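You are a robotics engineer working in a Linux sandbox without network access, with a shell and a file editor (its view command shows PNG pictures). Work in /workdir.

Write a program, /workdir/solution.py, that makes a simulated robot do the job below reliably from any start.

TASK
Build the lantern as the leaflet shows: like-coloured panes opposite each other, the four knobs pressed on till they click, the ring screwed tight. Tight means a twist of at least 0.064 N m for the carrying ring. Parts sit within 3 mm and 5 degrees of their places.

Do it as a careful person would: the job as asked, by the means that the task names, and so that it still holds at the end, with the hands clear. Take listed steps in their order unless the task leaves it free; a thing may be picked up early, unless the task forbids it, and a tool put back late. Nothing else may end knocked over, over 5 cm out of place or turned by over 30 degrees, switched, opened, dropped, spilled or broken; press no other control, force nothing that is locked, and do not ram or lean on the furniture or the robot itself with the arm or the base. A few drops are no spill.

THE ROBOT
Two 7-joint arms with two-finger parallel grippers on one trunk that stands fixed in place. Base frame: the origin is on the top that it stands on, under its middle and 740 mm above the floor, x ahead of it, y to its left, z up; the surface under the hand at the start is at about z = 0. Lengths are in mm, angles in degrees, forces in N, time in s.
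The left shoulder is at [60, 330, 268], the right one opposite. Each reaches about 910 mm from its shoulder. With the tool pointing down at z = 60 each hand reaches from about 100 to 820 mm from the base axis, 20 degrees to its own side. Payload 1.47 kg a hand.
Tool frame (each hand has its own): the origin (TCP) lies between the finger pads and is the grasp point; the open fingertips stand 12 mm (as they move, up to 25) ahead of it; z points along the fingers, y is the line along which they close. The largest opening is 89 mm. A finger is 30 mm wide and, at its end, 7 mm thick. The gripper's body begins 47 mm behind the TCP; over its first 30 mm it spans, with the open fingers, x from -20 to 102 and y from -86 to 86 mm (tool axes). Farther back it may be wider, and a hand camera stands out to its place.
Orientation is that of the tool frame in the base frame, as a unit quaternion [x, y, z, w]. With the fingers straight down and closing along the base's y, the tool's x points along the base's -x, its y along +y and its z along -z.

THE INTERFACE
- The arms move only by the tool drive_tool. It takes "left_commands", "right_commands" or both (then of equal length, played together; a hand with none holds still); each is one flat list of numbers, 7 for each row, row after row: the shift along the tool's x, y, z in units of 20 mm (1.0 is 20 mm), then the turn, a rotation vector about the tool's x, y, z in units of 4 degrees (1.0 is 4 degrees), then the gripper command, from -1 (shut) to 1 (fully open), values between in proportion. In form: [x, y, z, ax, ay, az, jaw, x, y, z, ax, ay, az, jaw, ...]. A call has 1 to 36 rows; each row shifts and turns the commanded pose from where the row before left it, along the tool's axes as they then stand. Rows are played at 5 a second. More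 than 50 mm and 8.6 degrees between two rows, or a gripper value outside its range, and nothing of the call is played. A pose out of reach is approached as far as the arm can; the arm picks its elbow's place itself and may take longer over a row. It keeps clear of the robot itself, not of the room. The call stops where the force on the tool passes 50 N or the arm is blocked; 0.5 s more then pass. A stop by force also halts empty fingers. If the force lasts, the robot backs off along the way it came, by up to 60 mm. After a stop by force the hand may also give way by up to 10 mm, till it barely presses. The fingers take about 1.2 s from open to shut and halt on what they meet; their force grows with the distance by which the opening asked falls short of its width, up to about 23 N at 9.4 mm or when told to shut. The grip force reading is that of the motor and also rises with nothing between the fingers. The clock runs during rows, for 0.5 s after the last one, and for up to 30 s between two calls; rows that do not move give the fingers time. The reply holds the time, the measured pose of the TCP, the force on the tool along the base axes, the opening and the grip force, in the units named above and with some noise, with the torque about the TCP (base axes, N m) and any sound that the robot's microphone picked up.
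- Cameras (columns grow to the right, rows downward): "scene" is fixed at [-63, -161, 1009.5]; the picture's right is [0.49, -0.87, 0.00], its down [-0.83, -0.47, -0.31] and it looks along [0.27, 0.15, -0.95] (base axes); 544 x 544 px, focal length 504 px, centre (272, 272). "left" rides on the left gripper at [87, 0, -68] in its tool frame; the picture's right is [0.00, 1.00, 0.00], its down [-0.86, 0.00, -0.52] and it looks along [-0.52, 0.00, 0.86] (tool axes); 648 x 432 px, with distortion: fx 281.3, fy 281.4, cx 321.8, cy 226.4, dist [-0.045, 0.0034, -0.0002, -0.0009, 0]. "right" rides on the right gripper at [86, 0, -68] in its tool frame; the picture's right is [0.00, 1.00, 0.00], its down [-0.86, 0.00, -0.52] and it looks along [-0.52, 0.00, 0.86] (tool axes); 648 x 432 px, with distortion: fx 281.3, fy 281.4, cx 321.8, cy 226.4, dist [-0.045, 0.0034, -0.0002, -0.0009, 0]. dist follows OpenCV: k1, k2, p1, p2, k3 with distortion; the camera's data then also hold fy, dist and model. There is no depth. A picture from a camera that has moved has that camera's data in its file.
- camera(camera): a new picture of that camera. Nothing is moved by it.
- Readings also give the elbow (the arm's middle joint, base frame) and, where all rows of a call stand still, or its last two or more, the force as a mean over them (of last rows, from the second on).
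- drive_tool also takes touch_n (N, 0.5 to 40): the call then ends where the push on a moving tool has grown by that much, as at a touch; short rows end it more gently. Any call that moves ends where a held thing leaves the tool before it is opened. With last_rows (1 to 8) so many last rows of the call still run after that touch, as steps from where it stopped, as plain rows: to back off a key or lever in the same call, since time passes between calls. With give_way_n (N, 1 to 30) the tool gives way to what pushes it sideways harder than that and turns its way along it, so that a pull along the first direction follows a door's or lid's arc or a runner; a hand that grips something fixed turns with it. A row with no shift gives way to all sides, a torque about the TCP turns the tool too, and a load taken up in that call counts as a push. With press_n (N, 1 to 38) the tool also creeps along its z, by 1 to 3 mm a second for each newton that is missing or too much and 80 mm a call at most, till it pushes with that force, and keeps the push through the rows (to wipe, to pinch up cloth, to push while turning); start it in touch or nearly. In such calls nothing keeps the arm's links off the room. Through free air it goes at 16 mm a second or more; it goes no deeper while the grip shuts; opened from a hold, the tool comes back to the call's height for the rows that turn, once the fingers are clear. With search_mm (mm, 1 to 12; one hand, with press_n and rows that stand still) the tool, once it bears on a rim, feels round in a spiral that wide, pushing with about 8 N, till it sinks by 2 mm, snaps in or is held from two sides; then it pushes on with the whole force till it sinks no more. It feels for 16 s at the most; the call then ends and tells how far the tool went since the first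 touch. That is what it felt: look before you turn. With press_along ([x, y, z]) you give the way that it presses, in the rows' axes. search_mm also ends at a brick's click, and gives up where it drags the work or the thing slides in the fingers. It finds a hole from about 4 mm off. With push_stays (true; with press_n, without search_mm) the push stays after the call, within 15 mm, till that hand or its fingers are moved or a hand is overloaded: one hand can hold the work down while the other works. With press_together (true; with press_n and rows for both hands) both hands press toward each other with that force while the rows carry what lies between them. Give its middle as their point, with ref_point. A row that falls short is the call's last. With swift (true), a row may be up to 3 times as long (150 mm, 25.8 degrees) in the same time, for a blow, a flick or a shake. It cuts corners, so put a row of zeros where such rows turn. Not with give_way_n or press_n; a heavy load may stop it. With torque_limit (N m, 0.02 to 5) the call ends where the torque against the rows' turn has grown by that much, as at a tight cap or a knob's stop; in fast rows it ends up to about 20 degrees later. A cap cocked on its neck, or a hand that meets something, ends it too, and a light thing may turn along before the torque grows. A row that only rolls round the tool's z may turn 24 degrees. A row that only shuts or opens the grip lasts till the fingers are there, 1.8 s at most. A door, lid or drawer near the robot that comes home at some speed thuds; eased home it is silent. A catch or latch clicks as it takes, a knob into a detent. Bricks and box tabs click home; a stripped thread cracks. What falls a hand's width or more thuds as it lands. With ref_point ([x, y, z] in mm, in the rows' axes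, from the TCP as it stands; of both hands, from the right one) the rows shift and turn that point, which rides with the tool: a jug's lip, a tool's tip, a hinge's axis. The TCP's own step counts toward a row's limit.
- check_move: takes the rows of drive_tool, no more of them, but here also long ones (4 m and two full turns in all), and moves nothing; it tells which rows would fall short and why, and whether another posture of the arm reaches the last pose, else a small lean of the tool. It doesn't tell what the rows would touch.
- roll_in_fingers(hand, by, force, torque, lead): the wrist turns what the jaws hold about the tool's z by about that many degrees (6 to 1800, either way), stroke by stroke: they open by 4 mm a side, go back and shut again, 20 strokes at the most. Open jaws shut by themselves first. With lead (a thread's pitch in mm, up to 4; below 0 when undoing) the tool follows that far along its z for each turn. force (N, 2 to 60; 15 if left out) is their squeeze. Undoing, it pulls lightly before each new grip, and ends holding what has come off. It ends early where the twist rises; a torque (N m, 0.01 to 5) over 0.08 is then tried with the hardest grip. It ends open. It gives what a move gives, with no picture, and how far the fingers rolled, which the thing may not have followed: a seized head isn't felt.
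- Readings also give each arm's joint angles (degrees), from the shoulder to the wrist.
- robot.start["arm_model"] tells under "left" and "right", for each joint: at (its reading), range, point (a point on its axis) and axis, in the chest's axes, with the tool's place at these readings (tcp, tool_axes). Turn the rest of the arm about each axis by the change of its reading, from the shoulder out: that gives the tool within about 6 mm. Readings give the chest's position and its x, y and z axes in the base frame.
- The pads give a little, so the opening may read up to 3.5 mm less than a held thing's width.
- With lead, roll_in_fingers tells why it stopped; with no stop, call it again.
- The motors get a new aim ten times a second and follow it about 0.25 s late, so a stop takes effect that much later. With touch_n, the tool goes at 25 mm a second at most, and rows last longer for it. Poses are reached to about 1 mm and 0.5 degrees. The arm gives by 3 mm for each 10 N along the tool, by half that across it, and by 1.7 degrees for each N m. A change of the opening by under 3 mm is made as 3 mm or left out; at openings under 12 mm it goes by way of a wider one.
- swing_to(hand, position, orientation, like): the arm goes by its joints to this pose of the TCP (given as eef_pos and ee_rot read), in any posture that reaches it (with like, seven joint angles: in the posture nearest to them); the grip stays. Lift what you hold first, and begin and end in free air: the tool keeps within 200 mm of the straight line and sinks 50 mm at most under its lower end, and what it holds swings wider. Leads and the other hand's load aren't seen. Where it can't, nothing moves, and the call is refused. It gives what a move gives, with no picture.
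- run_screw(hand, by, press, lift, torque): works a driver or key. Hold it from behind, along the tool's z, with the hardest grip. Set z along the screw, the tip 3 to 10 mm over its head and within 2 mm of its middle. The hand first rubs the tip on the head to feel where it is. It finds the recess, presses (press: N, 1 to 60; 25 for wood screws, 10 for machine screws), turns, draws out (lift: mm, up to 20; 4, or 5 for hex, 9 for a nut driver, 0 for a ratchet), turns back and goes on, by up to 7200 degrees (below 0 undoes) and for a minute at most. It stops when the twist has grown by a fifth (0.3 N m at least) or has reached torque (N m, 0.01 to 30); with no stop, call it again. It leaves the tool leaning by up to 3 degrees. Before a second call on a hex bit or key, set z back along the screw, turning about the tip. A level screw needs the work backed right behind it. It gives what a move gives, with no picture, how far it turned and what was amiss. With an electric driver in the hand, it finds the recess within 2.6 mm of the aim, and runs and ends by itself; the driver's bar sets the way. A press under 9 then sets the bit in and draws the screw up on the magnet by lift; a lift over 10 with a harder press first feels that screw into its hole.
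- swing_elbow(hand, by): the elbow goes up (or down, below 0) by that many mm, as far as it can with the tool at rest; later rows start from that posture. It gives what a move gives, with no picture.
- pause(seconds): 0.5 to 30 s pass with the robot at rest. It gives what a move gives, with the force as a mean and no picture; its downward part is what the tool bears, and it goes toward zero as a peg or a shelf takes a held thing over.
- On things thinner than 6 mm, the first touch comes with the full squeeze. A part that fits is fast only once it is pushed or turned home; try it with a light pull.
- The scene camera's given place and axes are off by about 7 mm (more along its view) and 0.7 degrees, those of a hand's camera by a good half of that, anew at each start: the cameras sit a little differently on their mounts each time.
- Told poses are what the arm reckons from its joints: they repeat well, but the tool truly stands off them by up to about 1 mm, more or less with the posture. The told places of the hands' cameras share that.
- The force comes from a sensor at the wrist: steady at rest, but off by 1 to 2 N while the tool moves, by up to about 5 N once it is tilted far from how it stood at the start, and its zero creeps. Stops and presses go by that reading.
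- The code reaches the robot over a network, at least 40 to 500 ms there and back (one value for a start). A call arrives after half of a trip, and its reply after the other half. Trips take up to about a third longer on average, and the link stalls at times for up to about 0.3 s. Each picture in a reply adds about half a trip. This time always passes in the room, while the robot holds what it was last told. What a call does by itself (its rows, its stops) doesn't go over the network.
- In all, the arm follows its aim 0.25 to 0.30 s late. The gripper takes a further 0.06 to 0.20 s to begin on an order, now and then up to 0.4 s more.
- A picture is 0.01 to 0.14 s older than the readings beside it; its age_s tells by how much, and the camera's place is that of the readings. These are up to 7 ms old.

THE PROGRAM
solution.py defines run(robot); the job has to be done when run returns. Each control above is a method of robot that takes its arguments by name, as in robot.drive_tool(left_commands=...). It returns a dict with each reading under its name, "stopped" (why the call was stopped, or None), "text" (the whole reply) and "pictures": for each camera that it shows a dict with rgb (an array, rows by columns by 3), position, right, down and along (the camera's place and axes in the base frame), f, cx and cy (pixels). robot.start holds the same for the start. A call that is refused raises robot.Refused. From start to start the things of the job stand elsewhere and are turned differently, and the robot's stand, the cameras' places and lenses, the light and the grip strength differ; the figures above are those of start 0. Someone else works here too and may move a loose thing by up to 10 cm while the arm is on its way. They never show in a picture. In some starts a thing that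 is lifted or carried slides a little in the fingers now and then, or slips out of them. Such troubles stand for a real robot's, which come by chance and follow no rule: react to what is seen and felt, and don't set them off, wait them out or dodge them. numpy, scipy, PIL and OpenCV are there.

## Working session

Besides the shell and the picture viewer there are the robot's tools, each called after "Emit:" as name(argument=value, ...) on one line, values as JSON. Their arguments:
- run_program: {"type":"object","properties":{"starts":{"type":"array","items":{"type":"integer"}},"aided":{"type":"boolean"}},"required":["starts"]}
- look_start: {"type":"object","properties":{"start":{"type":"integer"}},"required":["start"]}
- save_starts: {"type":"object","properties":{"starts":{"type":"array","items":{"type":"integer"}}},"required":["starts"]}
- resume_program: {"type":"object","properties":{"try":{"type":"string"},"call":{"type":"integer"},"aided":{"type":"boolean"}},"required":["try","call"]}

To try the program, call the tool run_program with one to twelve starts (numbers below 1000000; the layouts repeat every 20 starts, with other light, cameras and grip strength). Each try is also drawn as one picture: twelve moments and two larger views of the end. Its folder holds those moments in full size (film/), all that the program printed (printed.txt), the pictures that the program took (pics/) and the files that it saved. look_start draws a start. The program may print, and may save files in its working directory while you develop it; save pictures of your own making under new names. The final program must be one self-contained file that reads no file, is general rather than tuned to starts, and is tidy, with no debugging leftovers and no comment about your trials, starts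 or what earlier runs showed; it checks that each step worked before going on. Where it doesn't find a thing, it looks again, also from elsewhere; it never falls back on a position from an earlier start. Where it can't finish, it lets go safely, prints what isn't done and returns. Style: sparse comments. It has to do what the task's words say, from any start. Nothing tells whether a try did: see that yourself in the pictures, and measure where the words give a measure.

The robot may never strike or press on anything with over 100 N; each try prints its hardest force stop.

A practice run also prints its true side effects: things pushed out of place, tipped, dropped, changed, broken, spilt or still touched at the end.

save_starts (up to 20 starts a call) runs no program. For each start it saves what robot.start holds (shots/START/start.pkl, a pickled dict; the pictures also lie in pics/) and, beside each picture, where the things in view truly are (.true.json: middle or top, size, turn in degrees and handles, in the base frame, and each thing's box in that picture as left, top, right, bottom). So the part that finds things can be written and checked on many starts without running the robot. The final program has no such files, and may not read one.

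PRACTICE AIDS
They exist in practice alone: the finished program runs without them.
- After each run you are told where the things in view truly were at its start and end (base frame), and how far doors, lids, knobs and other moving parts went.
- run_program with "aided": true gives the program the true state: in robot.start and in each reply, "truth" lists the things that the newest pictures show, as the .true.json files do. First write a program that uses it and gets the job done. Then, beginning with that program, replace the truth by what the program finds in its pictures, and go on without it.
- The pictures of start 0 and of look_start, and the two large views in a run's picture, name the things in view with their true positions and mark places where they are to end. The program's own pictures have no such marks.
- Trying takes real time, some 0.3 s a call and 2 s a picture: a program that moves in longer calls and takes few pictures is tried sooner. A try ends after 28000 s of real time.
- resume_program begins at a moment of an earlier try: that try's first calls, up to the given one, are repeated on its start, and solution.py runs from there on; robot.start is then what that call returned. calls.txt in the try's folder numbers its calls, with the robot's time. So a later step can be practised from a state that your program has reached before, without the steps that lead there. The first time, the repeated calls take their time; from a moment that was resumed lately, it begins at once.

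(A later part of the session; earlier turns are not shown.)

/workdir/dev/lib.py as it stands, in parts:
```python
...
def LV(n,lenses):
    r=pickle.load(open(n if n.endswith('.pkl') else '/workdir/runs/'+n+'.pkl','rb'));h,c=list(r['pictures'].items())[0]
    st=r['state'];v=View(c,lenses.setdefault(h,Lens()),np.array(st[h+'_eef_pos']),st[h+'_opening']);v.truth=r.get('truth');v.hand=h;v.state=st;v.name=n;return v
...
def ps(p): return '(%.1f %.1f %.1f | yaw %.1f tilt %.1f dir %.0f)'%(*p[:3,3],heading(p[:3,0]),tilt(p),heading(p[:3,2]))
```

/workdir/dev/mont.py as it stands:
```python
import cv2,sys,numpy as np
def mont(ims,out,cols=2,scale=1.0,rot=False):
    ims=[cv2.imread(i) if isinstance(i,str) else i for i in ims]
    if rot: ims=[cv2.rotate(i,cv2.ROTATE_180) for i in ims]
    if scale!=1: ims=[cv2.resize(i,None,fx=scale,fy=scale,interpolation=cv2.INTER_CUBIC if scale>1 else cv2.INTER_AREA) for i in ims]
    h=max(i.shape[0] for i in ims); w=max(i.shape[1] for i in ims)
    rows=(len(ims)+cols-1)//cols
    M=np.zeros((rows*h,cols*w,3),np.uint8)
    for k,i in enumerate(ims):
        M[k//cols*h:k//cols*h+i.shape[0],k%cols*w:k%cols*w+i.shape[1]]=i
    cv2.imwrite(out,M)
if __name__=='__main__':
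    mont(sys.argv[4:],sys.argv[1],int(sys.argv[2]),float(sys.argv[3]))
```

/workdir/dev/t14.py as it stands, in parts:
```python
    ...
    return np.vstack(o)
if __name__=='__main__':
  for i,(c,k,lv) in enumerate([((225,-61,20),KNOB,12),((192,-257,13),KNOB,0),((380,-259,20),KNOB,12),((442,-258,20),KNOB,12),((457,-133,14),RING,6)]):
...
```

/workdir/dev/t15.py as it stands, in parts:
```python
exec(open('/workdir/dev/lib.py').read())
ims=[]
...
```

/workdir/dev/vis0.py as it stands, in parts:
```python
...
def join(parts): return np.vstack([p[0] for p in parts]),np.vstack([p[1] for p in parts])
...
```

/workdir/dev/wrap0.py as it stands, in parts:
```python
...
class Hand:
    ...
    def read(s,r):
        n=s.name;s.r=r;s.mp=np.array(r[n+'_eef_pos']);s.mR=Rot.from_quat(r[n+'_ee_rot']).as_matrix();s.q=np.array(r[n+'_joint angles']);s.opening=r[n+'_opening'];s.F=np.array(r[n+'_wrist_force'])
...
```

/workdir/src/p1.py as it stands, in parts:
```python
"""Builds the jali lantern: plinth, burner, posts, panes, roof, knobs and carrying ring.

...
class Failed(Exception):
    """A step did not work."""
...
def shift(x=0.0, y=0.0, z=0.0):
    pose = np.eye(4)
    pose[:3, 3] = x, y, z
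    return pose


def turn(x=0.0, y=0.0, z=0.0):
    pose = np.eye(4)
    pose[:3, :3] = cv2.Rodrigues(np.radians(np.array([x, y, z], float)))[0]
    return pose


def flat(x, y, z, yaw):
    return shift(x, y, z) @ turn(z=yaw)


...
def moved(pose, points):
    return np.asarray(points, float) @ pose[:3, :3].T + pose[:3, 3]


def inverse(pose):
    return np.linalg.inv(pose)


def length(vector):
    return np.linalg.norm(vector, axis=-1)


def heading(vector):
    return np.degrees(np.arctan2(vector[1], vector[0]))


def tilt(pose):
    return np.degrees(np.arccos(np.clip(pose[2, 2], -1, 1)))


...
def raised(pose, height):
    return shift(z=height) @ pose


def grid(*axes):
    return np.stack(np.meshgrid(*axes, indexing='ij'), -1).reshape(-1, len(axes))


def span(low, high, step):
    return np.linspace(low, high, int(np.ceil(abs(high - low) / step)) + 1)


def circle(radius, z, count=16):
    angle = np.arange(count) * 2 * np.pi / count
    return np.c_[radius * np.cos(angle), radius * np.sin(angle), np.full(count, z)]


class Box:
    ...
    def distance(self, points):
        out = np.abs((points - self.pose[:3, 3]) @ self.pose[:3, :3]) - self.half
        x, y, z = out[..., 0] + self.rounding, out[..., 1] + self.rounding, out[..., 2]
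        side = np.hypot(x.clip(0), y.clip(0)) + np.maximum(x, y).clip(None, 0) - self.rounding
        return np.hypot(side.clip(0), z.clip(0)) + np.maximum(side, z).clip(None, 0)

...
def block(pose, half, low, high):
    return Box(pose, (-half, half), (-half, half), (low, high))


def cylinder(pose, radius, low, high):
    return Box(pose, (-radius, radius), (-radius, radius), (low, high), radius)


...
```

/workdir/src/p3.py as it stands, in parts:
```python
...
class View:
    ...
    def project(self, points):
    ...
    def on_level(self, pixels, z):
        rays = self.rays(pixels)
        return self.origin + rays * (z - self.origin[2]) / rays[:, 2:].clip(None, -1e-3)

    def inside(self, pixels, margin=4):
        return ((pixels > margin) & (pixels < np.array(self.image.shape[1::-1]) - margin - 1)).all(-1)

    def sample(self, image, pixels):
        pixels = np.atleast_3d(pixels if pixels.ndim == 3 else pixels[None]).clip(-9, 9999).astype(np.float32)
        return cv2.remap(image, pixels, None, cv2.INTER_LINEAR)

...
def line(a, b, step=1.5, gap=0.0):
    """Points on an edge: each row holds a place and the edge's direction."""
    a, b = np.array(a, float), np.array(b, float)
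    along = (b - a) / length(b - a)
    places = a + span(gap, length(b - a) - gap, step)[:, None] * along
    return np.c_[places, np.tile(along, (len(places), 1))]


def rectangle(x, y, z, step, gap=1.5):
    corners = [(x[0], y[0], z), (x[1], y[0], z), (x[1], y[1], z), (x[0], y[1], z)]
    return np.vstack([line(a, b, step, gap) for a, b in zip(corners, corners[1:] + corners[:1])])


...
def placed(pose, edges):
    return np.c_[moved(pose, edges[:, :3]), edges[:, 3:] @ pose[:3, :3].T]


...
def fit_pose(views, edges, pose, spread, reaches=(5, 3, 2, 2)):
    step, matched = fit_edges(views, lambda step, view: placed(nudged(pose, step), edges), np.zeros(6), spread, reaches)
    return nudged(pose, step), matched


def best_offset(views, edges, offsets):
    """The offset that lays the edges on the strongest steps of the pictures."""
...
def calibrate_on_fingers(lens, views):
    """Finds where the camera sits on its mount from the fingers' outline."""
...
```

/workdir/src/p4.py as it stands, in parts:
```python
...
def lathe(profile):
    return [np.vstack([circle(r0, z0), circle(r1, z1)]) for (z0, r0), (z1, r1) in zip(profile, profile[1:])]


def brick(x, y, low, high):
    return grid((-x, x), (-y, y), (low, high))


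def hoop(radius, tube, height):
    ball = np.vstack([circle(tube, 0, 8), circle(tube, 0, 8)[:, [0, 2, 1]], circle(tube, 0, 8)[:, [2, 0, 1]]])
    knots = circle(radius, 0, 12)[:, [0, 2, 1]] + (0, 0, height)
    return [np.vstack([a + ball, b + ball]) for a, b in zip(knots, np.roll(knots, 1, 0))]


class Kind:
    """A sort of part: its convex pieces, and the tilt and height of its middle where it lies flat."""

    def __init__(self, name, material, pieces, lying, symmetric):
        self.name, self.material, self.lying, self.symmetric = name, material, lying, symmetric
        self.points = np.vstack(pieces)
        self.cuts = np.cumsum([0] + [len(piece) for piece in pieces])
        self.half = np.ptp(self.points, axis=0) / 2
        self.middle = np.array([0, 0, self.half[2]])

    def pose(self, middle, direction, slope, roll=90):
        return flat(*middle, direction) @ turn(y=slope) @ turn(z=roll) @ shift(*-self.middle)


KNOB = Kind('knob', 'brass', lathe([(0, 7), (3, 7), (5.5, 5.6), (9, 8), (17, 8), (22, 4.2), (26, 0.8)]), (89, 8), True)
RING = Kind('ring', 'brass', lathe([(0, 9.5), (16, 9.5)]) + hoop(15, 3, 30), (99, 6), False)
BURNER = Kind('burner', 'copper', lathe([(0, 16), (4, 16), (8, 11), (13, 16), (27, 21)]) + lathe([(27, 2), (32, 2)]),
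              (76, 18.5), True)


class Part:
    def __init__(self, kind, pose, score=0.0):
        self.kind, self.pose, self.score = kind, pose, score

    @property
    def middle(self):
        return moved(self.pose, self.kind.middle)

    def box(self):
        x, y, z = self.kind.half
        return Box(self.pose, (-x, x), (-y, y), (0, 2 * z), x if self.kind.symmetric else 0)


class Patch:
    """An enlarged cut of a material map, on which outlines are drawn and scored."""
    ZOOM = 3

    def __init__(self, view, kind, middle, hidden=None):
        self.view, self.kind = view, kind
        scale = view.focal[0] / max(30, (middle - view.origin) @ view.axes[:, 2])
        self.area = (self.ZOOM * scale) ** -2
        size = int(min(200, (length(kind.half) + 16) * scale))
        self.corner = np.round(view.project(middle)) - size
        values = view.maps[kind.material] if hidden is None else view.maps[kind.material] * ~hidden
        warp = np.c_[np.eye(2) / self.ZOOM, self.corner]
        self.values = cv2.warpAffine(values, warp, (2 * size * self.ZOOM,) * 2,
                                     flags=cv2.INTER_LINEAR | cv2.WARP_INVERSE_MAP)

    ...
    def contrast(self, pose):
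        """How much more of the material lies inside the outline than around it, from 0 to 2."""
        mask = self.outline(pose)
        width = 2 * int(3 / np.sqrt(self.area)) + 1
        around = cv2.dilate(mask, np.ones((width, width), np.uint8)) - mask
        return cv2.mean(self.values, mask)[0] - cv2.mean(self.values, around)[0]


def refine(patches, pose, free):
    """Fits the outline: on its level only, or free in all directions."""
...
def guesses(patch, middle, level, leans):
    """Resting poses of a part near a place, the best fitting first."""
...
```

View /workdir/pics/a.png

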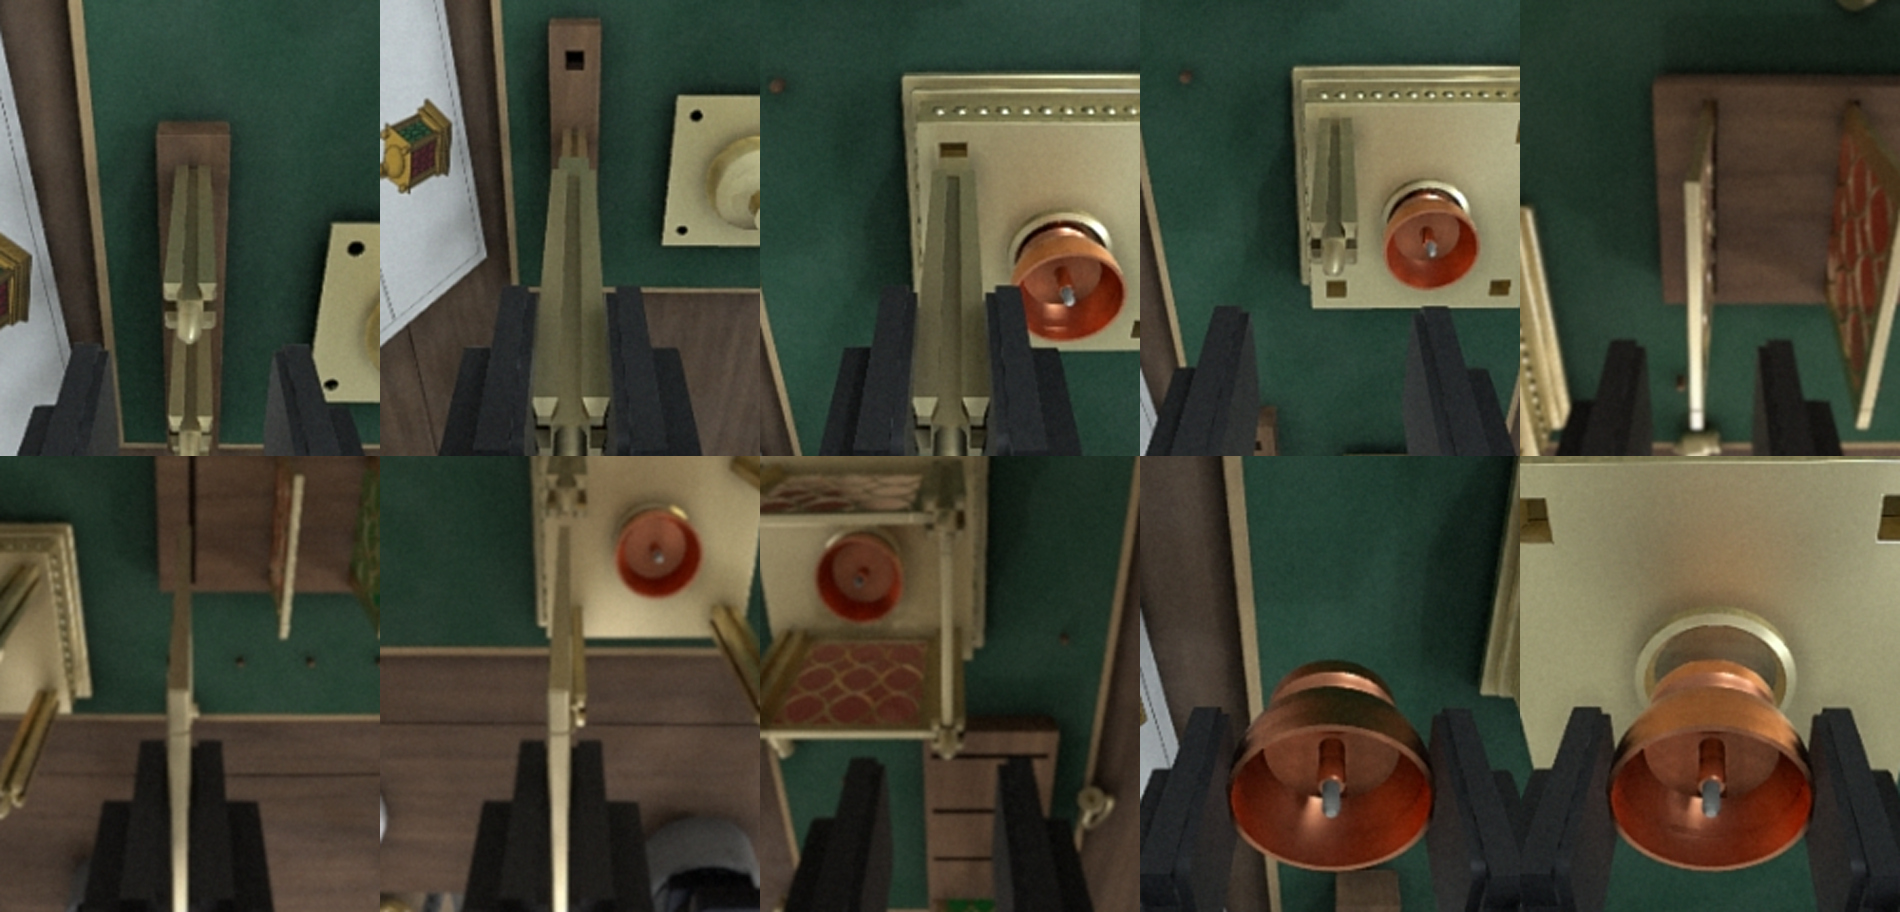

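View /workdir/pics/b.png

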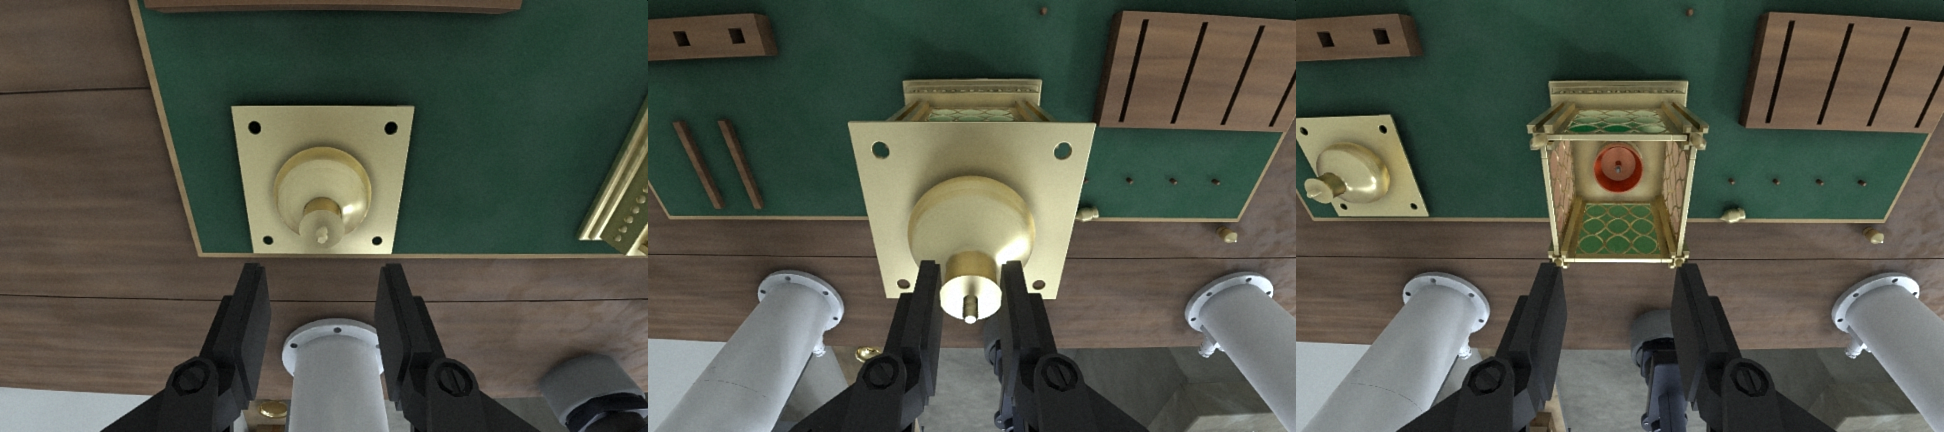

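```bash
cd /workdir; python - <<'E'
s=open('src/p4.py').read()
a=s.index('class Kind:');b=s.index('class Patch:')
s=s[:a]+'''class Kind:
    """A sort of part.

    pieces: convex pieces of its outline; solids: (half x, half y, low, high, round) for keeping clear;
    lying: the tilt of its axis and the height of its middle where it lies flat.
    """

    def __init__(self, name, material, pieces, solids, lying, symmetric=False):
        self.name, self.material, self.solids, self.lying, self.symmetric = name, material, solids, lying, symmetric
        self.points = np.vstack(pieces)
        self.cuts = np.cumsum([0] + [len(piece) for piece in pieces])
        self.half = np.ptp(self.points, axis=0) / 2
        self.middle = np.array([0, 0, self.half[2]])
        self.cloud = np.vstack([self.points] + [grid(span(-x, x, 14), span(-y, y, 14), span(low, high, 14))
                                                for x, y, low, high, rounded in solids if not rounded and x > 6])

    def pose(self, middle, direction, slope, roll=90):
        return flat(*middle, direction) @ turn(y=slope) @ turn(z=roll) @ shift(*-self.middle)


KNOB = Kind('knob', 'brass', lathe([(0, 7), (3, 7), (5.5, 5.6), (9, 8), (17, 8), (22, 4.2), (26, 0.8)]),
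            [(8, 8, 0, 20, True), (5, 5, 20, 26, True)], (89, 8), True)
RING = Kind('ring', 'brass', lathe([(0, 9.5), (16, 9.5)]) + hoop(15, 3, 30),
            [(9.5, 9.5, 0, 16, True), (18, 3, 14, 48, False)], (99, 6))
BURNER = Kind('burner', 'copper', lathe([(0, 16), (4, 16), (8, 11), (13, 16), (27, 21)]) + lathe([(27, 2), (32, 2)]),
              [(16, 16, 0, 12, True), (21, 21, 12, 32, True)], (76, 18.5), True)
POST = Kind('post', 'brass', [brick(5, 5, 0, 14), brick(7, 7, 14, 108)] + lathe([(108, 3), (124, 2)]),
            [(5, 5, 0, 14, False), (7, 7, 14, 108, False), (3, 3, 108, 124, True)], (90, 7))
PANE = Kind('pane', 'brass', [brick(39, 1.5, 0, 93)], [(39, 1.5, 0, 93, False)], (90, 1.5))
ROOF = Kind('roof', 'brass', [brick(56, 56, 0, 4)] + lathe([(4, 34), (30, 30), (44, 12), (64, 12), (74, 2.5)]),
            [(56, 56, 0, 4, False), (34, 34, 4, 38, True), (22, 22, 38, 44, True), (12.5, 12.5, 44, 65, True),
             (3, 3, 65, 74, True)], (0, 37))
PLINTH = Kind('plinth', 'brass', [brick(64, 64, 0, 24), brick(56, 56, 24, 38)] + lathe([(38, 21), (43, 21)]),
              [(64, 64, 0, 24, False), (57, 57, 24, 38, False), (21, 21, 38, 43, True)], (0, 21.5))


class Part:
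    def __init__(self, kind, pose, score=0.0):
        self.kind, self.pose, self.score = kind, pose, score
        self.state = 'loose'
        self.red = None

    @property
    def middle(self):
        return moved(self.pose, self.kind.middle)

    def boxes(self):
        return [Box(self.pose, (-x, x), (-y, y), (low, high), x * rounded) for x, y, low, high, rounded in self.kind.solids]


'''+s[b:]
open('src/p4.py','w').write(s)
E
cat > src/p5.py <<'E'
# ---------------------------------------------------------------- the table and what stands on it

FELT = 12
FELT_EDGES = rectangle((-114, 114), (-354, 354), FELT, 8)
POST_HOLES = [shift(70, 170 + 50 * i, 16) for i in range(4)]
PANE_SLOTS = [shift(40, -163 - 50 * i, 16) for i in range(4)]
ROOF_REST = shift(-50, 250, 20)
PEGS = [(85, -85)] + [(-63, -150 - 50 * i) for i in range(4)]
LEAFLET_LEAN = turn(y=28.7)
LEAFLET_EDGES = placed(LEAFLET_LEAN, np.vstack(
    [line((0, -210, 1), (0, 210, 1), 8)] + [line((0, y, 1), (0, y, 200), 8) for y in (-210, 210)]))
WORK_AREA = (40, 680), (-620, 680)


def from_above(views, material, z, step, boxes=()):
    """A material's map on one level: the mean over the pictures that show each place."""
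    x, y = (np.arange(*limits, step) for limits in WORK_AREA)
    points = grid(x, y, [z]).reshape(len(x), len(y), 3)
    total, count = 0, 0
    for view in views:
        pixels = view.project(points)
        shown = view.inside(pixels) & (view.sample(view.maps['dark'], pixels) < 0.5)
        total = total + shown * view.sample(view.maps[material], pixels)
        count = count + shown
    values = total / np.maximum(count, 1)
    for box in boxes:
        values[box.distance(points) < 0] = -1
    return values.astype(np.float32), points


def best_match(values, points, shape, radius, yaws):
    """The flat pose at which the weights shape(x, y) agree best with the map, and how well, up to 1."""
    step = points[1, 0, 0] - points[0, 0, 0]
    side = np.arange(-(radius // step), radius // step + 1) * step
    best = -np.inf, None
    for yaw in yaws:
        weights = shape(*moved(turn(z=-yaw), grid(side, side, [0])).T[:2]).reshape(len(side), -1).astype(np.float32)
        match = cv2.filter2D(values, -1, weights / np.abs(weights).sum(), borderType=cv2.BORDER_CONSTANT)
        at = np.unravel_index(np.argmax(match), match.shape)
        if match[at] > best[0]:
            best = match[at], flat(*points[at][:2], 0, yaw)
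    return best[1], best[0]


def framed(half_x, half_y, band):
    def shape(x, y):
        out = np.maximum(np.abs(x) - half_x, np.abs(y) - half_y)
        return (out < 0) * 1.0 - (out >= 0) * (out < band)
    return shape


def find_tray(views):
    pose, match = best_match(*from_above(views, 'felt', FELT, 4), framed(114, 354, 20), 400, range(-16, 17))
    pose, matched = fit_pose(views, FELT_EDGES, pose, [6, 6, 0.01, 0.01, 0.01, 1], (4, 3, 2, 2))
    if match < 0.2 or matched < 0.08:
        raise Failed('the tray is not seen')
    return pose


def find_leaflet(views):
    def front(x, y):
        return (np.abs(y) < 210) * (np.abs(x) < 14) * np.sign(x) - (np.abs(np.abs(y) - 220) < 10) * (np.abs(x - 5) < 5)

    pose, match = best_match(*from_above(views, 'white', 0, 3), front, 240, range(-24, 25))
    if match < 0.3:
        return None
    return fit_pose(views, LEAFLET_EDGES, pose, [5, 15, 0.01, 0.01, 0.01, 2], (10, 6, 4, 2))[0]


def fit_plinth(views, pose):
    """The plinth may lie tilted over the tray's edge."""
    fits = [fit_pose(views, PLINTH_EDGES, raised(pose, drop), [5, 5, 5, 5, 5, 4], (7, 5, 3, 2, 2)) for drop in (0, -6, -12)]
    return max(fits, key=lambda fit: fit[1])


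class Scene:
    """What is known of the table: the tray, the leaflet and every part."""

    def __init__(self, bases):
        self.tray = self.leaflet = None
        self.parts = []
        self.stand = [cylinder(np.eye(4), 62, 0, 230), cylinder(shift(-40), 50, 0, 1100)]
        self.bases = [cylinder(shift(*base[:2]), 68, 0, 335) for base in bases]

    def of(self, kind, *states):
        return [part for part in self.parts if part.kind is kind and (not states or part.state in states)]

    def furniture(self):
        boxes = list(self.stand)
        if self.tray is not None:
            boxes += [Box(self.tray, (-5, 85), (-335, -141), (0, 30)), Box(self.tray, (55, 85), (149, 346), (0, 30))]
            boxes += [Box(self.tray, (-100, 0), (y - 5, y + 5), (0, 20)) for y in (225, 275)]
        if self.leaflet is not None:
            boxes += [Box(self.leaflet @ LEAFLET_LEAN, (0, 150), (-210, 210), (0, 302))]
        return boxes

    def obstacles(self, without=()):
        boxes = self.furniture() + [block(np.eye(4), 2000, -500, 0)]
        if self.tray is not None:
            boxes += [Box(self.tray, (-120, 120), (-360, 360), (-20, FELT))]
            boxes += [cylinder(self.tray @ shift(*peg), 2.5, 0, 24) for peg in PEGS]
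        return boxes + [box for part in self.parts if part.state not in ('held', 'lost') and part not in without
                        for box in part.boxes()]

    def level(self, place):
        x, y, _ = np.abs(moved(inverse(self.tray), place))
        return FELT if x < 120 and y < 360 else 0

    def stock_racks(self):
        for kind, places in ((POST, POST_HOLES), (PANE, PANE_SLOTS), (ROOF, [ROOF_REST])):
            for place in places:
                self.parts.append(Part(kind, self.tray @ place))
                self.parts[-1].state = 'racked'

    def find_plinth(self, views):
        taken = [block(roof.pose, 75, -100, 100) for roof in self.of(ROOF, 'racked')] + self.furniture()
        values, points = from_above(views, 'brass', FELT + PLINTH_HEIGHT, 2, taken)
        pose, match = best_match(values, points, framed(57, 57, 24), 116, range(0, 90, 3))
        if match < 0.3:
            raise Failed('the plinth is not seen')
        pose = raised(pose, FELT)
        offset = best_offset(views, placed(pose, PLINTH_EDGES), grid(span(-10, 10, 1), span(-10, 10, 1), (0, -5, -10)))
        return fit_plinth(views, shift(*offset) @ pose)

    def screen(self, view, without=()):
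        """Which pixels show something other than a small loose part."""
        big = [box for part in self.parts if part not in without and part.state not in ('held', 'lost')
               and (part.state != 'loose' or part.kind not in (KNOB, RING, BURNER)) for box in part.boxes()]
        return view.hidden(big, 4) | view.hidden(self.bases + self.furniture()[-1:] * (self.leaflet is not None), 3)

    def sightings(self, view, kinds):
        """The loose parts of these kinds that one picture shows."""
        hidden, found = self.screen(view), []
        for material in {kind.material for kind in kinds}:
            values = np.where(hidden, -1, view.maps[material])
            radius = 8 * view.focal[0] / view.origin[2]
            blobs = cv2.GaussianBlur(values, (0, 0), radius / 2)
            for _ in range(14):
                _, strength, _, pixel = cv2.minMaxLoc(blobs)
                if strength < 0.15:
                    break
                cv2.circle(blobs, pixel, int(2 * radius), -1, -1)
                place = view.on_level(pixel, 15)[0]
                if not all(low < at < high for at, (low, high) in zip(place, WORK_AREA)):
                    continue
                part = self.identify(view, place, hidden, [kind for kind in kinds if kind.material == material])
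                if part is not None:
                    found.append(part)
                    hull = cv2.convexHull(view.project(moved(part.pose, part.kind.points)).astype(np.int32))
                    cv2.fillConvexPoly(blobs, hull, -1)
        return distinct(found)

    def identify(self, view, place, hidden, kinds):
        fits = []
        for kind in kinds:
            patch = Patch(view, kind, place, hidden, 16 + kind.half.max() * 0.7)
            part = refine([patch], guesses(patch, place, self.level(place), (0, 25))[0].pose, False)
            part.contrast = patch.contrast(part.pose)
            if part.contrast > 0.6 and part.score > 60:
                part.slant = tilt(shift() @ turn()) * 0
                fits.append(part)
        return max(fits, key=lambda part: part.score, default=None)


def distinct(parts):
    """The best of each group of sightings that overlap."""
    kept = []
    for part in sorted(parts, key=lambda part: -part.score):
        if all(min(box.distance(part.middle) for box in other.boxes()) > 6 and length(part.middle - other.middle) > 14
               for other in kept):
            kept.append(part)
    return kept


E
sed -i 's/def __init__(self, view, kind, middle, hidden=None):/def __init__(self, view, kind, middle, hidden=None, room=16):/; s/(length(kind.half) + 16)/(length(kind.half) + room)/' src/p4.py; sed -i '/part.slant/d' src/p5.py
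cat > dev/t16.py <<'E'
exec(open('/workdir/dev/lib.py').read())
def load(d):
    Ls={};V=[LV(d+'/s%d.pkl'%i,Ls) for i in range(4)];C=[LV(f,Ls) for f in sorted(glob.glob(d+'/c*.pkl'))]
    for h in Ls:
        W=[v for v in V+C if v.hand==h];calibrate_on_fingers(Ls[h],[W[0],W[-1]])
    for v in V+C:v.place()
    T={}
    for v in V+C:
        for t in v.truth:
            if all(t['name']!=o['name'] or length(np.subtract(t['centre'],o['centre']))>4 for o in T.values()): T[len(T)]=t
    S=Scene([(60,330),(60,-330)]);S.tray=find_tray(V);S.leaflet=find_leaflet(V);S.stock_racks()
    P,m=S.find_plinth(V);S.parts.append(Part(PLINTH,P));S.m=m
    return S,V,C,list(T.values())
NAME={'knob':'knob','ring':'carrying','burner':'burner'}
if __name__=='__main__':
  for d in sorted(glob.glob('runs/00[78]_*')):
    t0=time.time();S,V,C,T=load(d);t1=time.time()
    tp=[t for t in T if 'plinth' in t['name']][0];P=S.of(PLINTH)[0]
    e=max(min(length(p.middle-t['centre']) for p in S.of(POST)+S.of(PANE)) for t in T if 'post' in t['name'])
    print(d[-2:],'tray',ps(S.tray)[:26],round(e,1),'leaf',None if S.leaflet is None else (moved(S.leaflet,[96.5,0,0])[:2].round(),round(heading(S.leaflet[:3,0]))),'pl',(P.middle-tp['centre']).round(1),round((heading(P.pose[:3,0])-tp['yaw']+45)%90-45,1),round(tilt(P.pose)-tp['tilt'],1),round(S.m,2))
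    F=distinct([p for v in V for p in S.sightings(v,(KNOB,RING,BURNER))]);o=[]
    for p in F:
        dd=min([length((p.middle-t['centre'])[:2]) for t in T if NAME[p.kind.name] in t['name']]+[999]);o.append('%s %.0f/%.2f/%.1f'%(p.kind.name[0],p.score,p.contrast,dd)+(' FALSE%s'%p.middle.round() if dd>8 else ''))
    print('    ',' '.join(o),[t['centre'] for t in T if any(k in t['name'] for k in NAME.values()) and min(length(p.middle-t['centre']) for p in F)>12],round(t1-t0,1),round(time.time()-t1,1))
E
python dev/t16.py
```

```text
20 tray (279.6 97.2 0.0 | yaw 0.0  2.1 leaf (array([563., 165.]), 0) pl [ 8.7  1.  -0.8] -0.0 0.6 0.2
     b 701/0.94/1.9 r 379/0.69/2.2 k 250/1.34/3.3 k 112/0.74/3.5 k 99/0.80/2.4 [[143.0, -276.0, 8.0]] 4.7 4.1
21 tray (332.4 149.0 0.0 | yaw 0.7 5.4 leaf (array([602.,  99.]), -5) pl [  9.5   1.7 -24. ] 15.5 4.7 0.13
     b 1381/1.81/1.9 r 579/1.06/0.9 r 483/0.68/242.6 FALSE[143. 160.   8.] k 285/1.41/1.1 k 271/1.41/2.5 k 261/1.28/2.1 k 200/0.73/98.8 FALSE[224.  83.  20.] k 125/0.98/2.0 [] 4.1 5.0
22 tray (280.0 39.4 0.0 | yaw 0.9  8.8 leaf (array([578., -29.]), -1) pl [14.  -1.5 -2.5] 12.0 2.3 0.12
     b 1275/1.64/5.2 k 277/1.13/2.9 k 247/1.01/1.7 k 201/0.65/59.8 FALSE[ 283. -236.   20.] k 175/0.61/132.8 FALSE[ 363. -235.   20.] k 172/0.93/3.4 k 134/0.87/4.2 k 104/0.69/270.5 FALSE[395. 142.  10.] k 104/0.69/261.8 FALSE[393. 133.  22.] k 97/0.72/266.6 FALSE[424. 116.  10.] [[408.0, 128.0, 13.0]] 4.1 6.0
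23 tray (330.2 95.1 0.0 | yaw 0.1  1.6 leaf (array([603., 181.]), 5) pl [ 14.3 -13.3 -20.7] 0.2 -0.6 0.2
     b 1395/1.83/1.3 r 401/0.86/3.2 k 365/0.62/176.5 FALSE[125. -49.   8.] k 235/1.30/1.1 k 235/0.74/2.8 k 193/0.80/138.3 FALSE[242. -11.  22.] k 142/1.03/2.1 k 128/0.91/3.8 [] 4.3 5.2
24 tray (334.5 94.0 0.0 | yaw 1.9  1.7 leaf (array([604., 160.]), 4) pl [ 11.3   3.3 -24.2] -18.9 3.4 0.11
     b 1255/1.72/3.6 k 270/1.37/0.8 k 234/1.06/1.4 k 216/0.72/90.6 FALSE[231.  88.  20.] k 126/0.92/6.4 k 102/0.80/0.8 [[452.0, 267.0, 15.0]] 3.3 4.1
25 tray (277.8 -6.3 -0.0 | yaw 1.3 0.8 leaf (array([552.,  29.]), 1) pl [-0.1  0.  -1.5] 0.2 0.3 0.43
     b 634/0.88/1.9 r 632/1.12/1.4 k 305/0.92/1.9 k 289/1.17/1.4 k 241/0.95/0.8 k 232/1.36/1.1 [] 3.2 3.5
26 tray (331.1 96.3 -0.0 | yaw -0. 1.2 leaf (array([613.,  59.]), 0) pl [-0.   0.1  0.1] 0.0 0.4 0.4
     b 1282/1.37/9.1 FALSE[441.  18.  16.] k 279/1.19/1.1 k 273/1.31/0.8 k 256/1.32/1.2 k 255/1.09/1.0 k 173/0.61/373.7 FALSE[462. 309.   8.] [[435.0, 11.0, 28.0], [466.0, 294.0, 6.0]] 3.4 3.1
27 tray (336.5 87.7 -0.0 | yaw -1. 1.1 leaf (array([609.,  33.]), -2) pl [ 5.2 -1.8  0.8] -5.2 1.3 0.16
     b 677/0.66/4.9 r 435/1.08/0.5 k 306/1.38/3.8 k 252/0.83/1.7 k 171/1.12/2.9 k 152/1.07/1.2 [] 3.4 3.1
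28 tray (278.4 -54.4 -0.0 | yaw 1. 1.7 leaf (array([560., -45.]), -4) pl [  2.2   4.4 -15.3] 6.4 5.4 0.15
     b 828/1.27/1.7 r 387/0.81/5.9 k 235/1.24/0.9 k 217/0.97/1.1 k 204/0.93/2.3 k 204/0.84/2.5 [] 3.3 2.9
29 tray (277.6 39.3 0.0 | yaw 1.8  2.8 leaf (array([555.,  49.]), -3) pl [ 0.7 -0.9  3.6] -0.2 1.0 0.37
     b 1357/1.38/3.7 r 512/1.09/3.1 k 320/1.32/3.4 k 296/1.40/2.9 k 287/1.26/0.8 k 160/0.89/3.5 [[391.0, -67.0, 28.0]] 3.3 2.8
30 tray (331.8 97.0 0.0 | yaw -0.4 3.0 leaf (array([627., 110.]), 0) pl [11.3 -2.9 -2.3] 0.7 -0.7 0.15
     b 1392/1.83/2.3 r 365/0.80/2.7 k 335/1.08/2.4 k 319/1.25/1.6 r 281/1.09/337.8 FALSE[ 229. -101.   36.] k 235/1.25/0.5 [[192.0, -123.0, 8.0]] 2.6 2.8
31 tray (331.0 96.1 -0.0 | yaw 0.1 0.5 leaf (array([596., 134.]), 6) pl [-0.3  0.2 -1.5] -0.1 0.3 0.45
     b 1380/1.82/0.8 r 541/0.91/1.3 k 237/1.07/5.4 k 220/0.92/1.5 k 183/1.09/1.5 k 182/1.00/1.5 [] 2.9 2.1
32 tray (330.1 96.1 0.0 | yaw -0.1 0.6 leaf (array([579., 221.]), 3) pl [-1.   0.4 -0.2] 0.2 0.3 0.42
     b 1337/1.78/0.5 r 338/0.67/0.8 k 273/1.00/3.6 k 240/1.01/0.8 k 235/1.09/2.4 k 115/1.24/0.9 [] 2.8 2.4
34 tray (285.0 -3.5 -0.0 | yaw -0. 9.3 leaf (array([573., -33.]), 2) pl [ 16.8   2.1 -12.3] -13.9 5.0 0.1
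     b 1227/1.35/5.6 r 433/1.01/1.4 k 273/1.33/2.1 k 225/1.29/0.2 k 199/0.80/1.4 k 154/1.10/0.4 k 131/0.63/284.3 FALSE[175. 151.  20.] [] 2.8 2.6
35 tray (282.0 -2.6 -0.0 | yaw -0. 1.9 leaf (array([570., -27.]), -3) pl [ 0.5  0.9 -2.5] 0.0 0.5 0.43
     b 686/0.97/2.9 r 334/0.77/2.8 k 261/1.29/0.4 k 255/1.30/2.6 k 198/1.14/5.2 k 158/0.86/1.6 [] 2.7 2.6
36 tray (296.9 90.5 0.0 | yaw 2.0  0.9 leaf (array([559.,  43.]), -3) pl [  0.    6.6 -12.1] 8.1 -0.8 0.19
     b 1095/1.64/1.7 r 539/1.20/1.0 k 349/0.70/77.8 FALSE[175. 118.  20.] k 335/0.69/68.0 FALSE[170. 109.   8.] k 320/0.75/109.3 FALSE[214. 138.  22.] k 157/0.70/1.4 k 140/1.10/0.2 k 121/1.01/5.7 k 120/1.10/0.9 [] 2.4 2.3
38 tray (329.7 39.9 -0.0 | yaw -0. 6.4 leaf (array([621.,  20.]), -4) pl [-5.9 -4.   2.2] 4.1 6.2 0.19
     b 545/0.96/1.7 k 309/1.51/17.2 FALSE[266. -32.  20.] k 303/1.21/2.1 k 298/1.25/19.4 FALSE[ 176. -125.   10.] k 264/1.22/17.6 FALSE[176. -91.  10.] k 221/0.62/299.7 FALSE[457. 219.  10.] k 99/0.96/4.3 [[183.0, -107.0, 8.0], [272.0, -16.0, 20.0]] 2.2 3.1
39 tray (331.4 91.1 0.0 | yaw -0.1 5.2 leaf (array([631.,  59.]), -3) pl [-2.2 -0.1 -5.7] 1.8 4.8 0.2
     b 732/0.92/16.7 FALSE[487. 157.  18.] r 426/0.82/4.3 r 423/0.80/4.9 k 252/1.13/12.0 FALSE[303.  54.  22.] k 196/0.96/5.5 k 181/0.67/2.4 k 130/0.99/17.2 FALSE[156.  10.   8.] k 102/1.02/0.6 [[478.0, 171.0, 18.0], [308.0, 65.0, 20.0]] 2.1 3.1
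```

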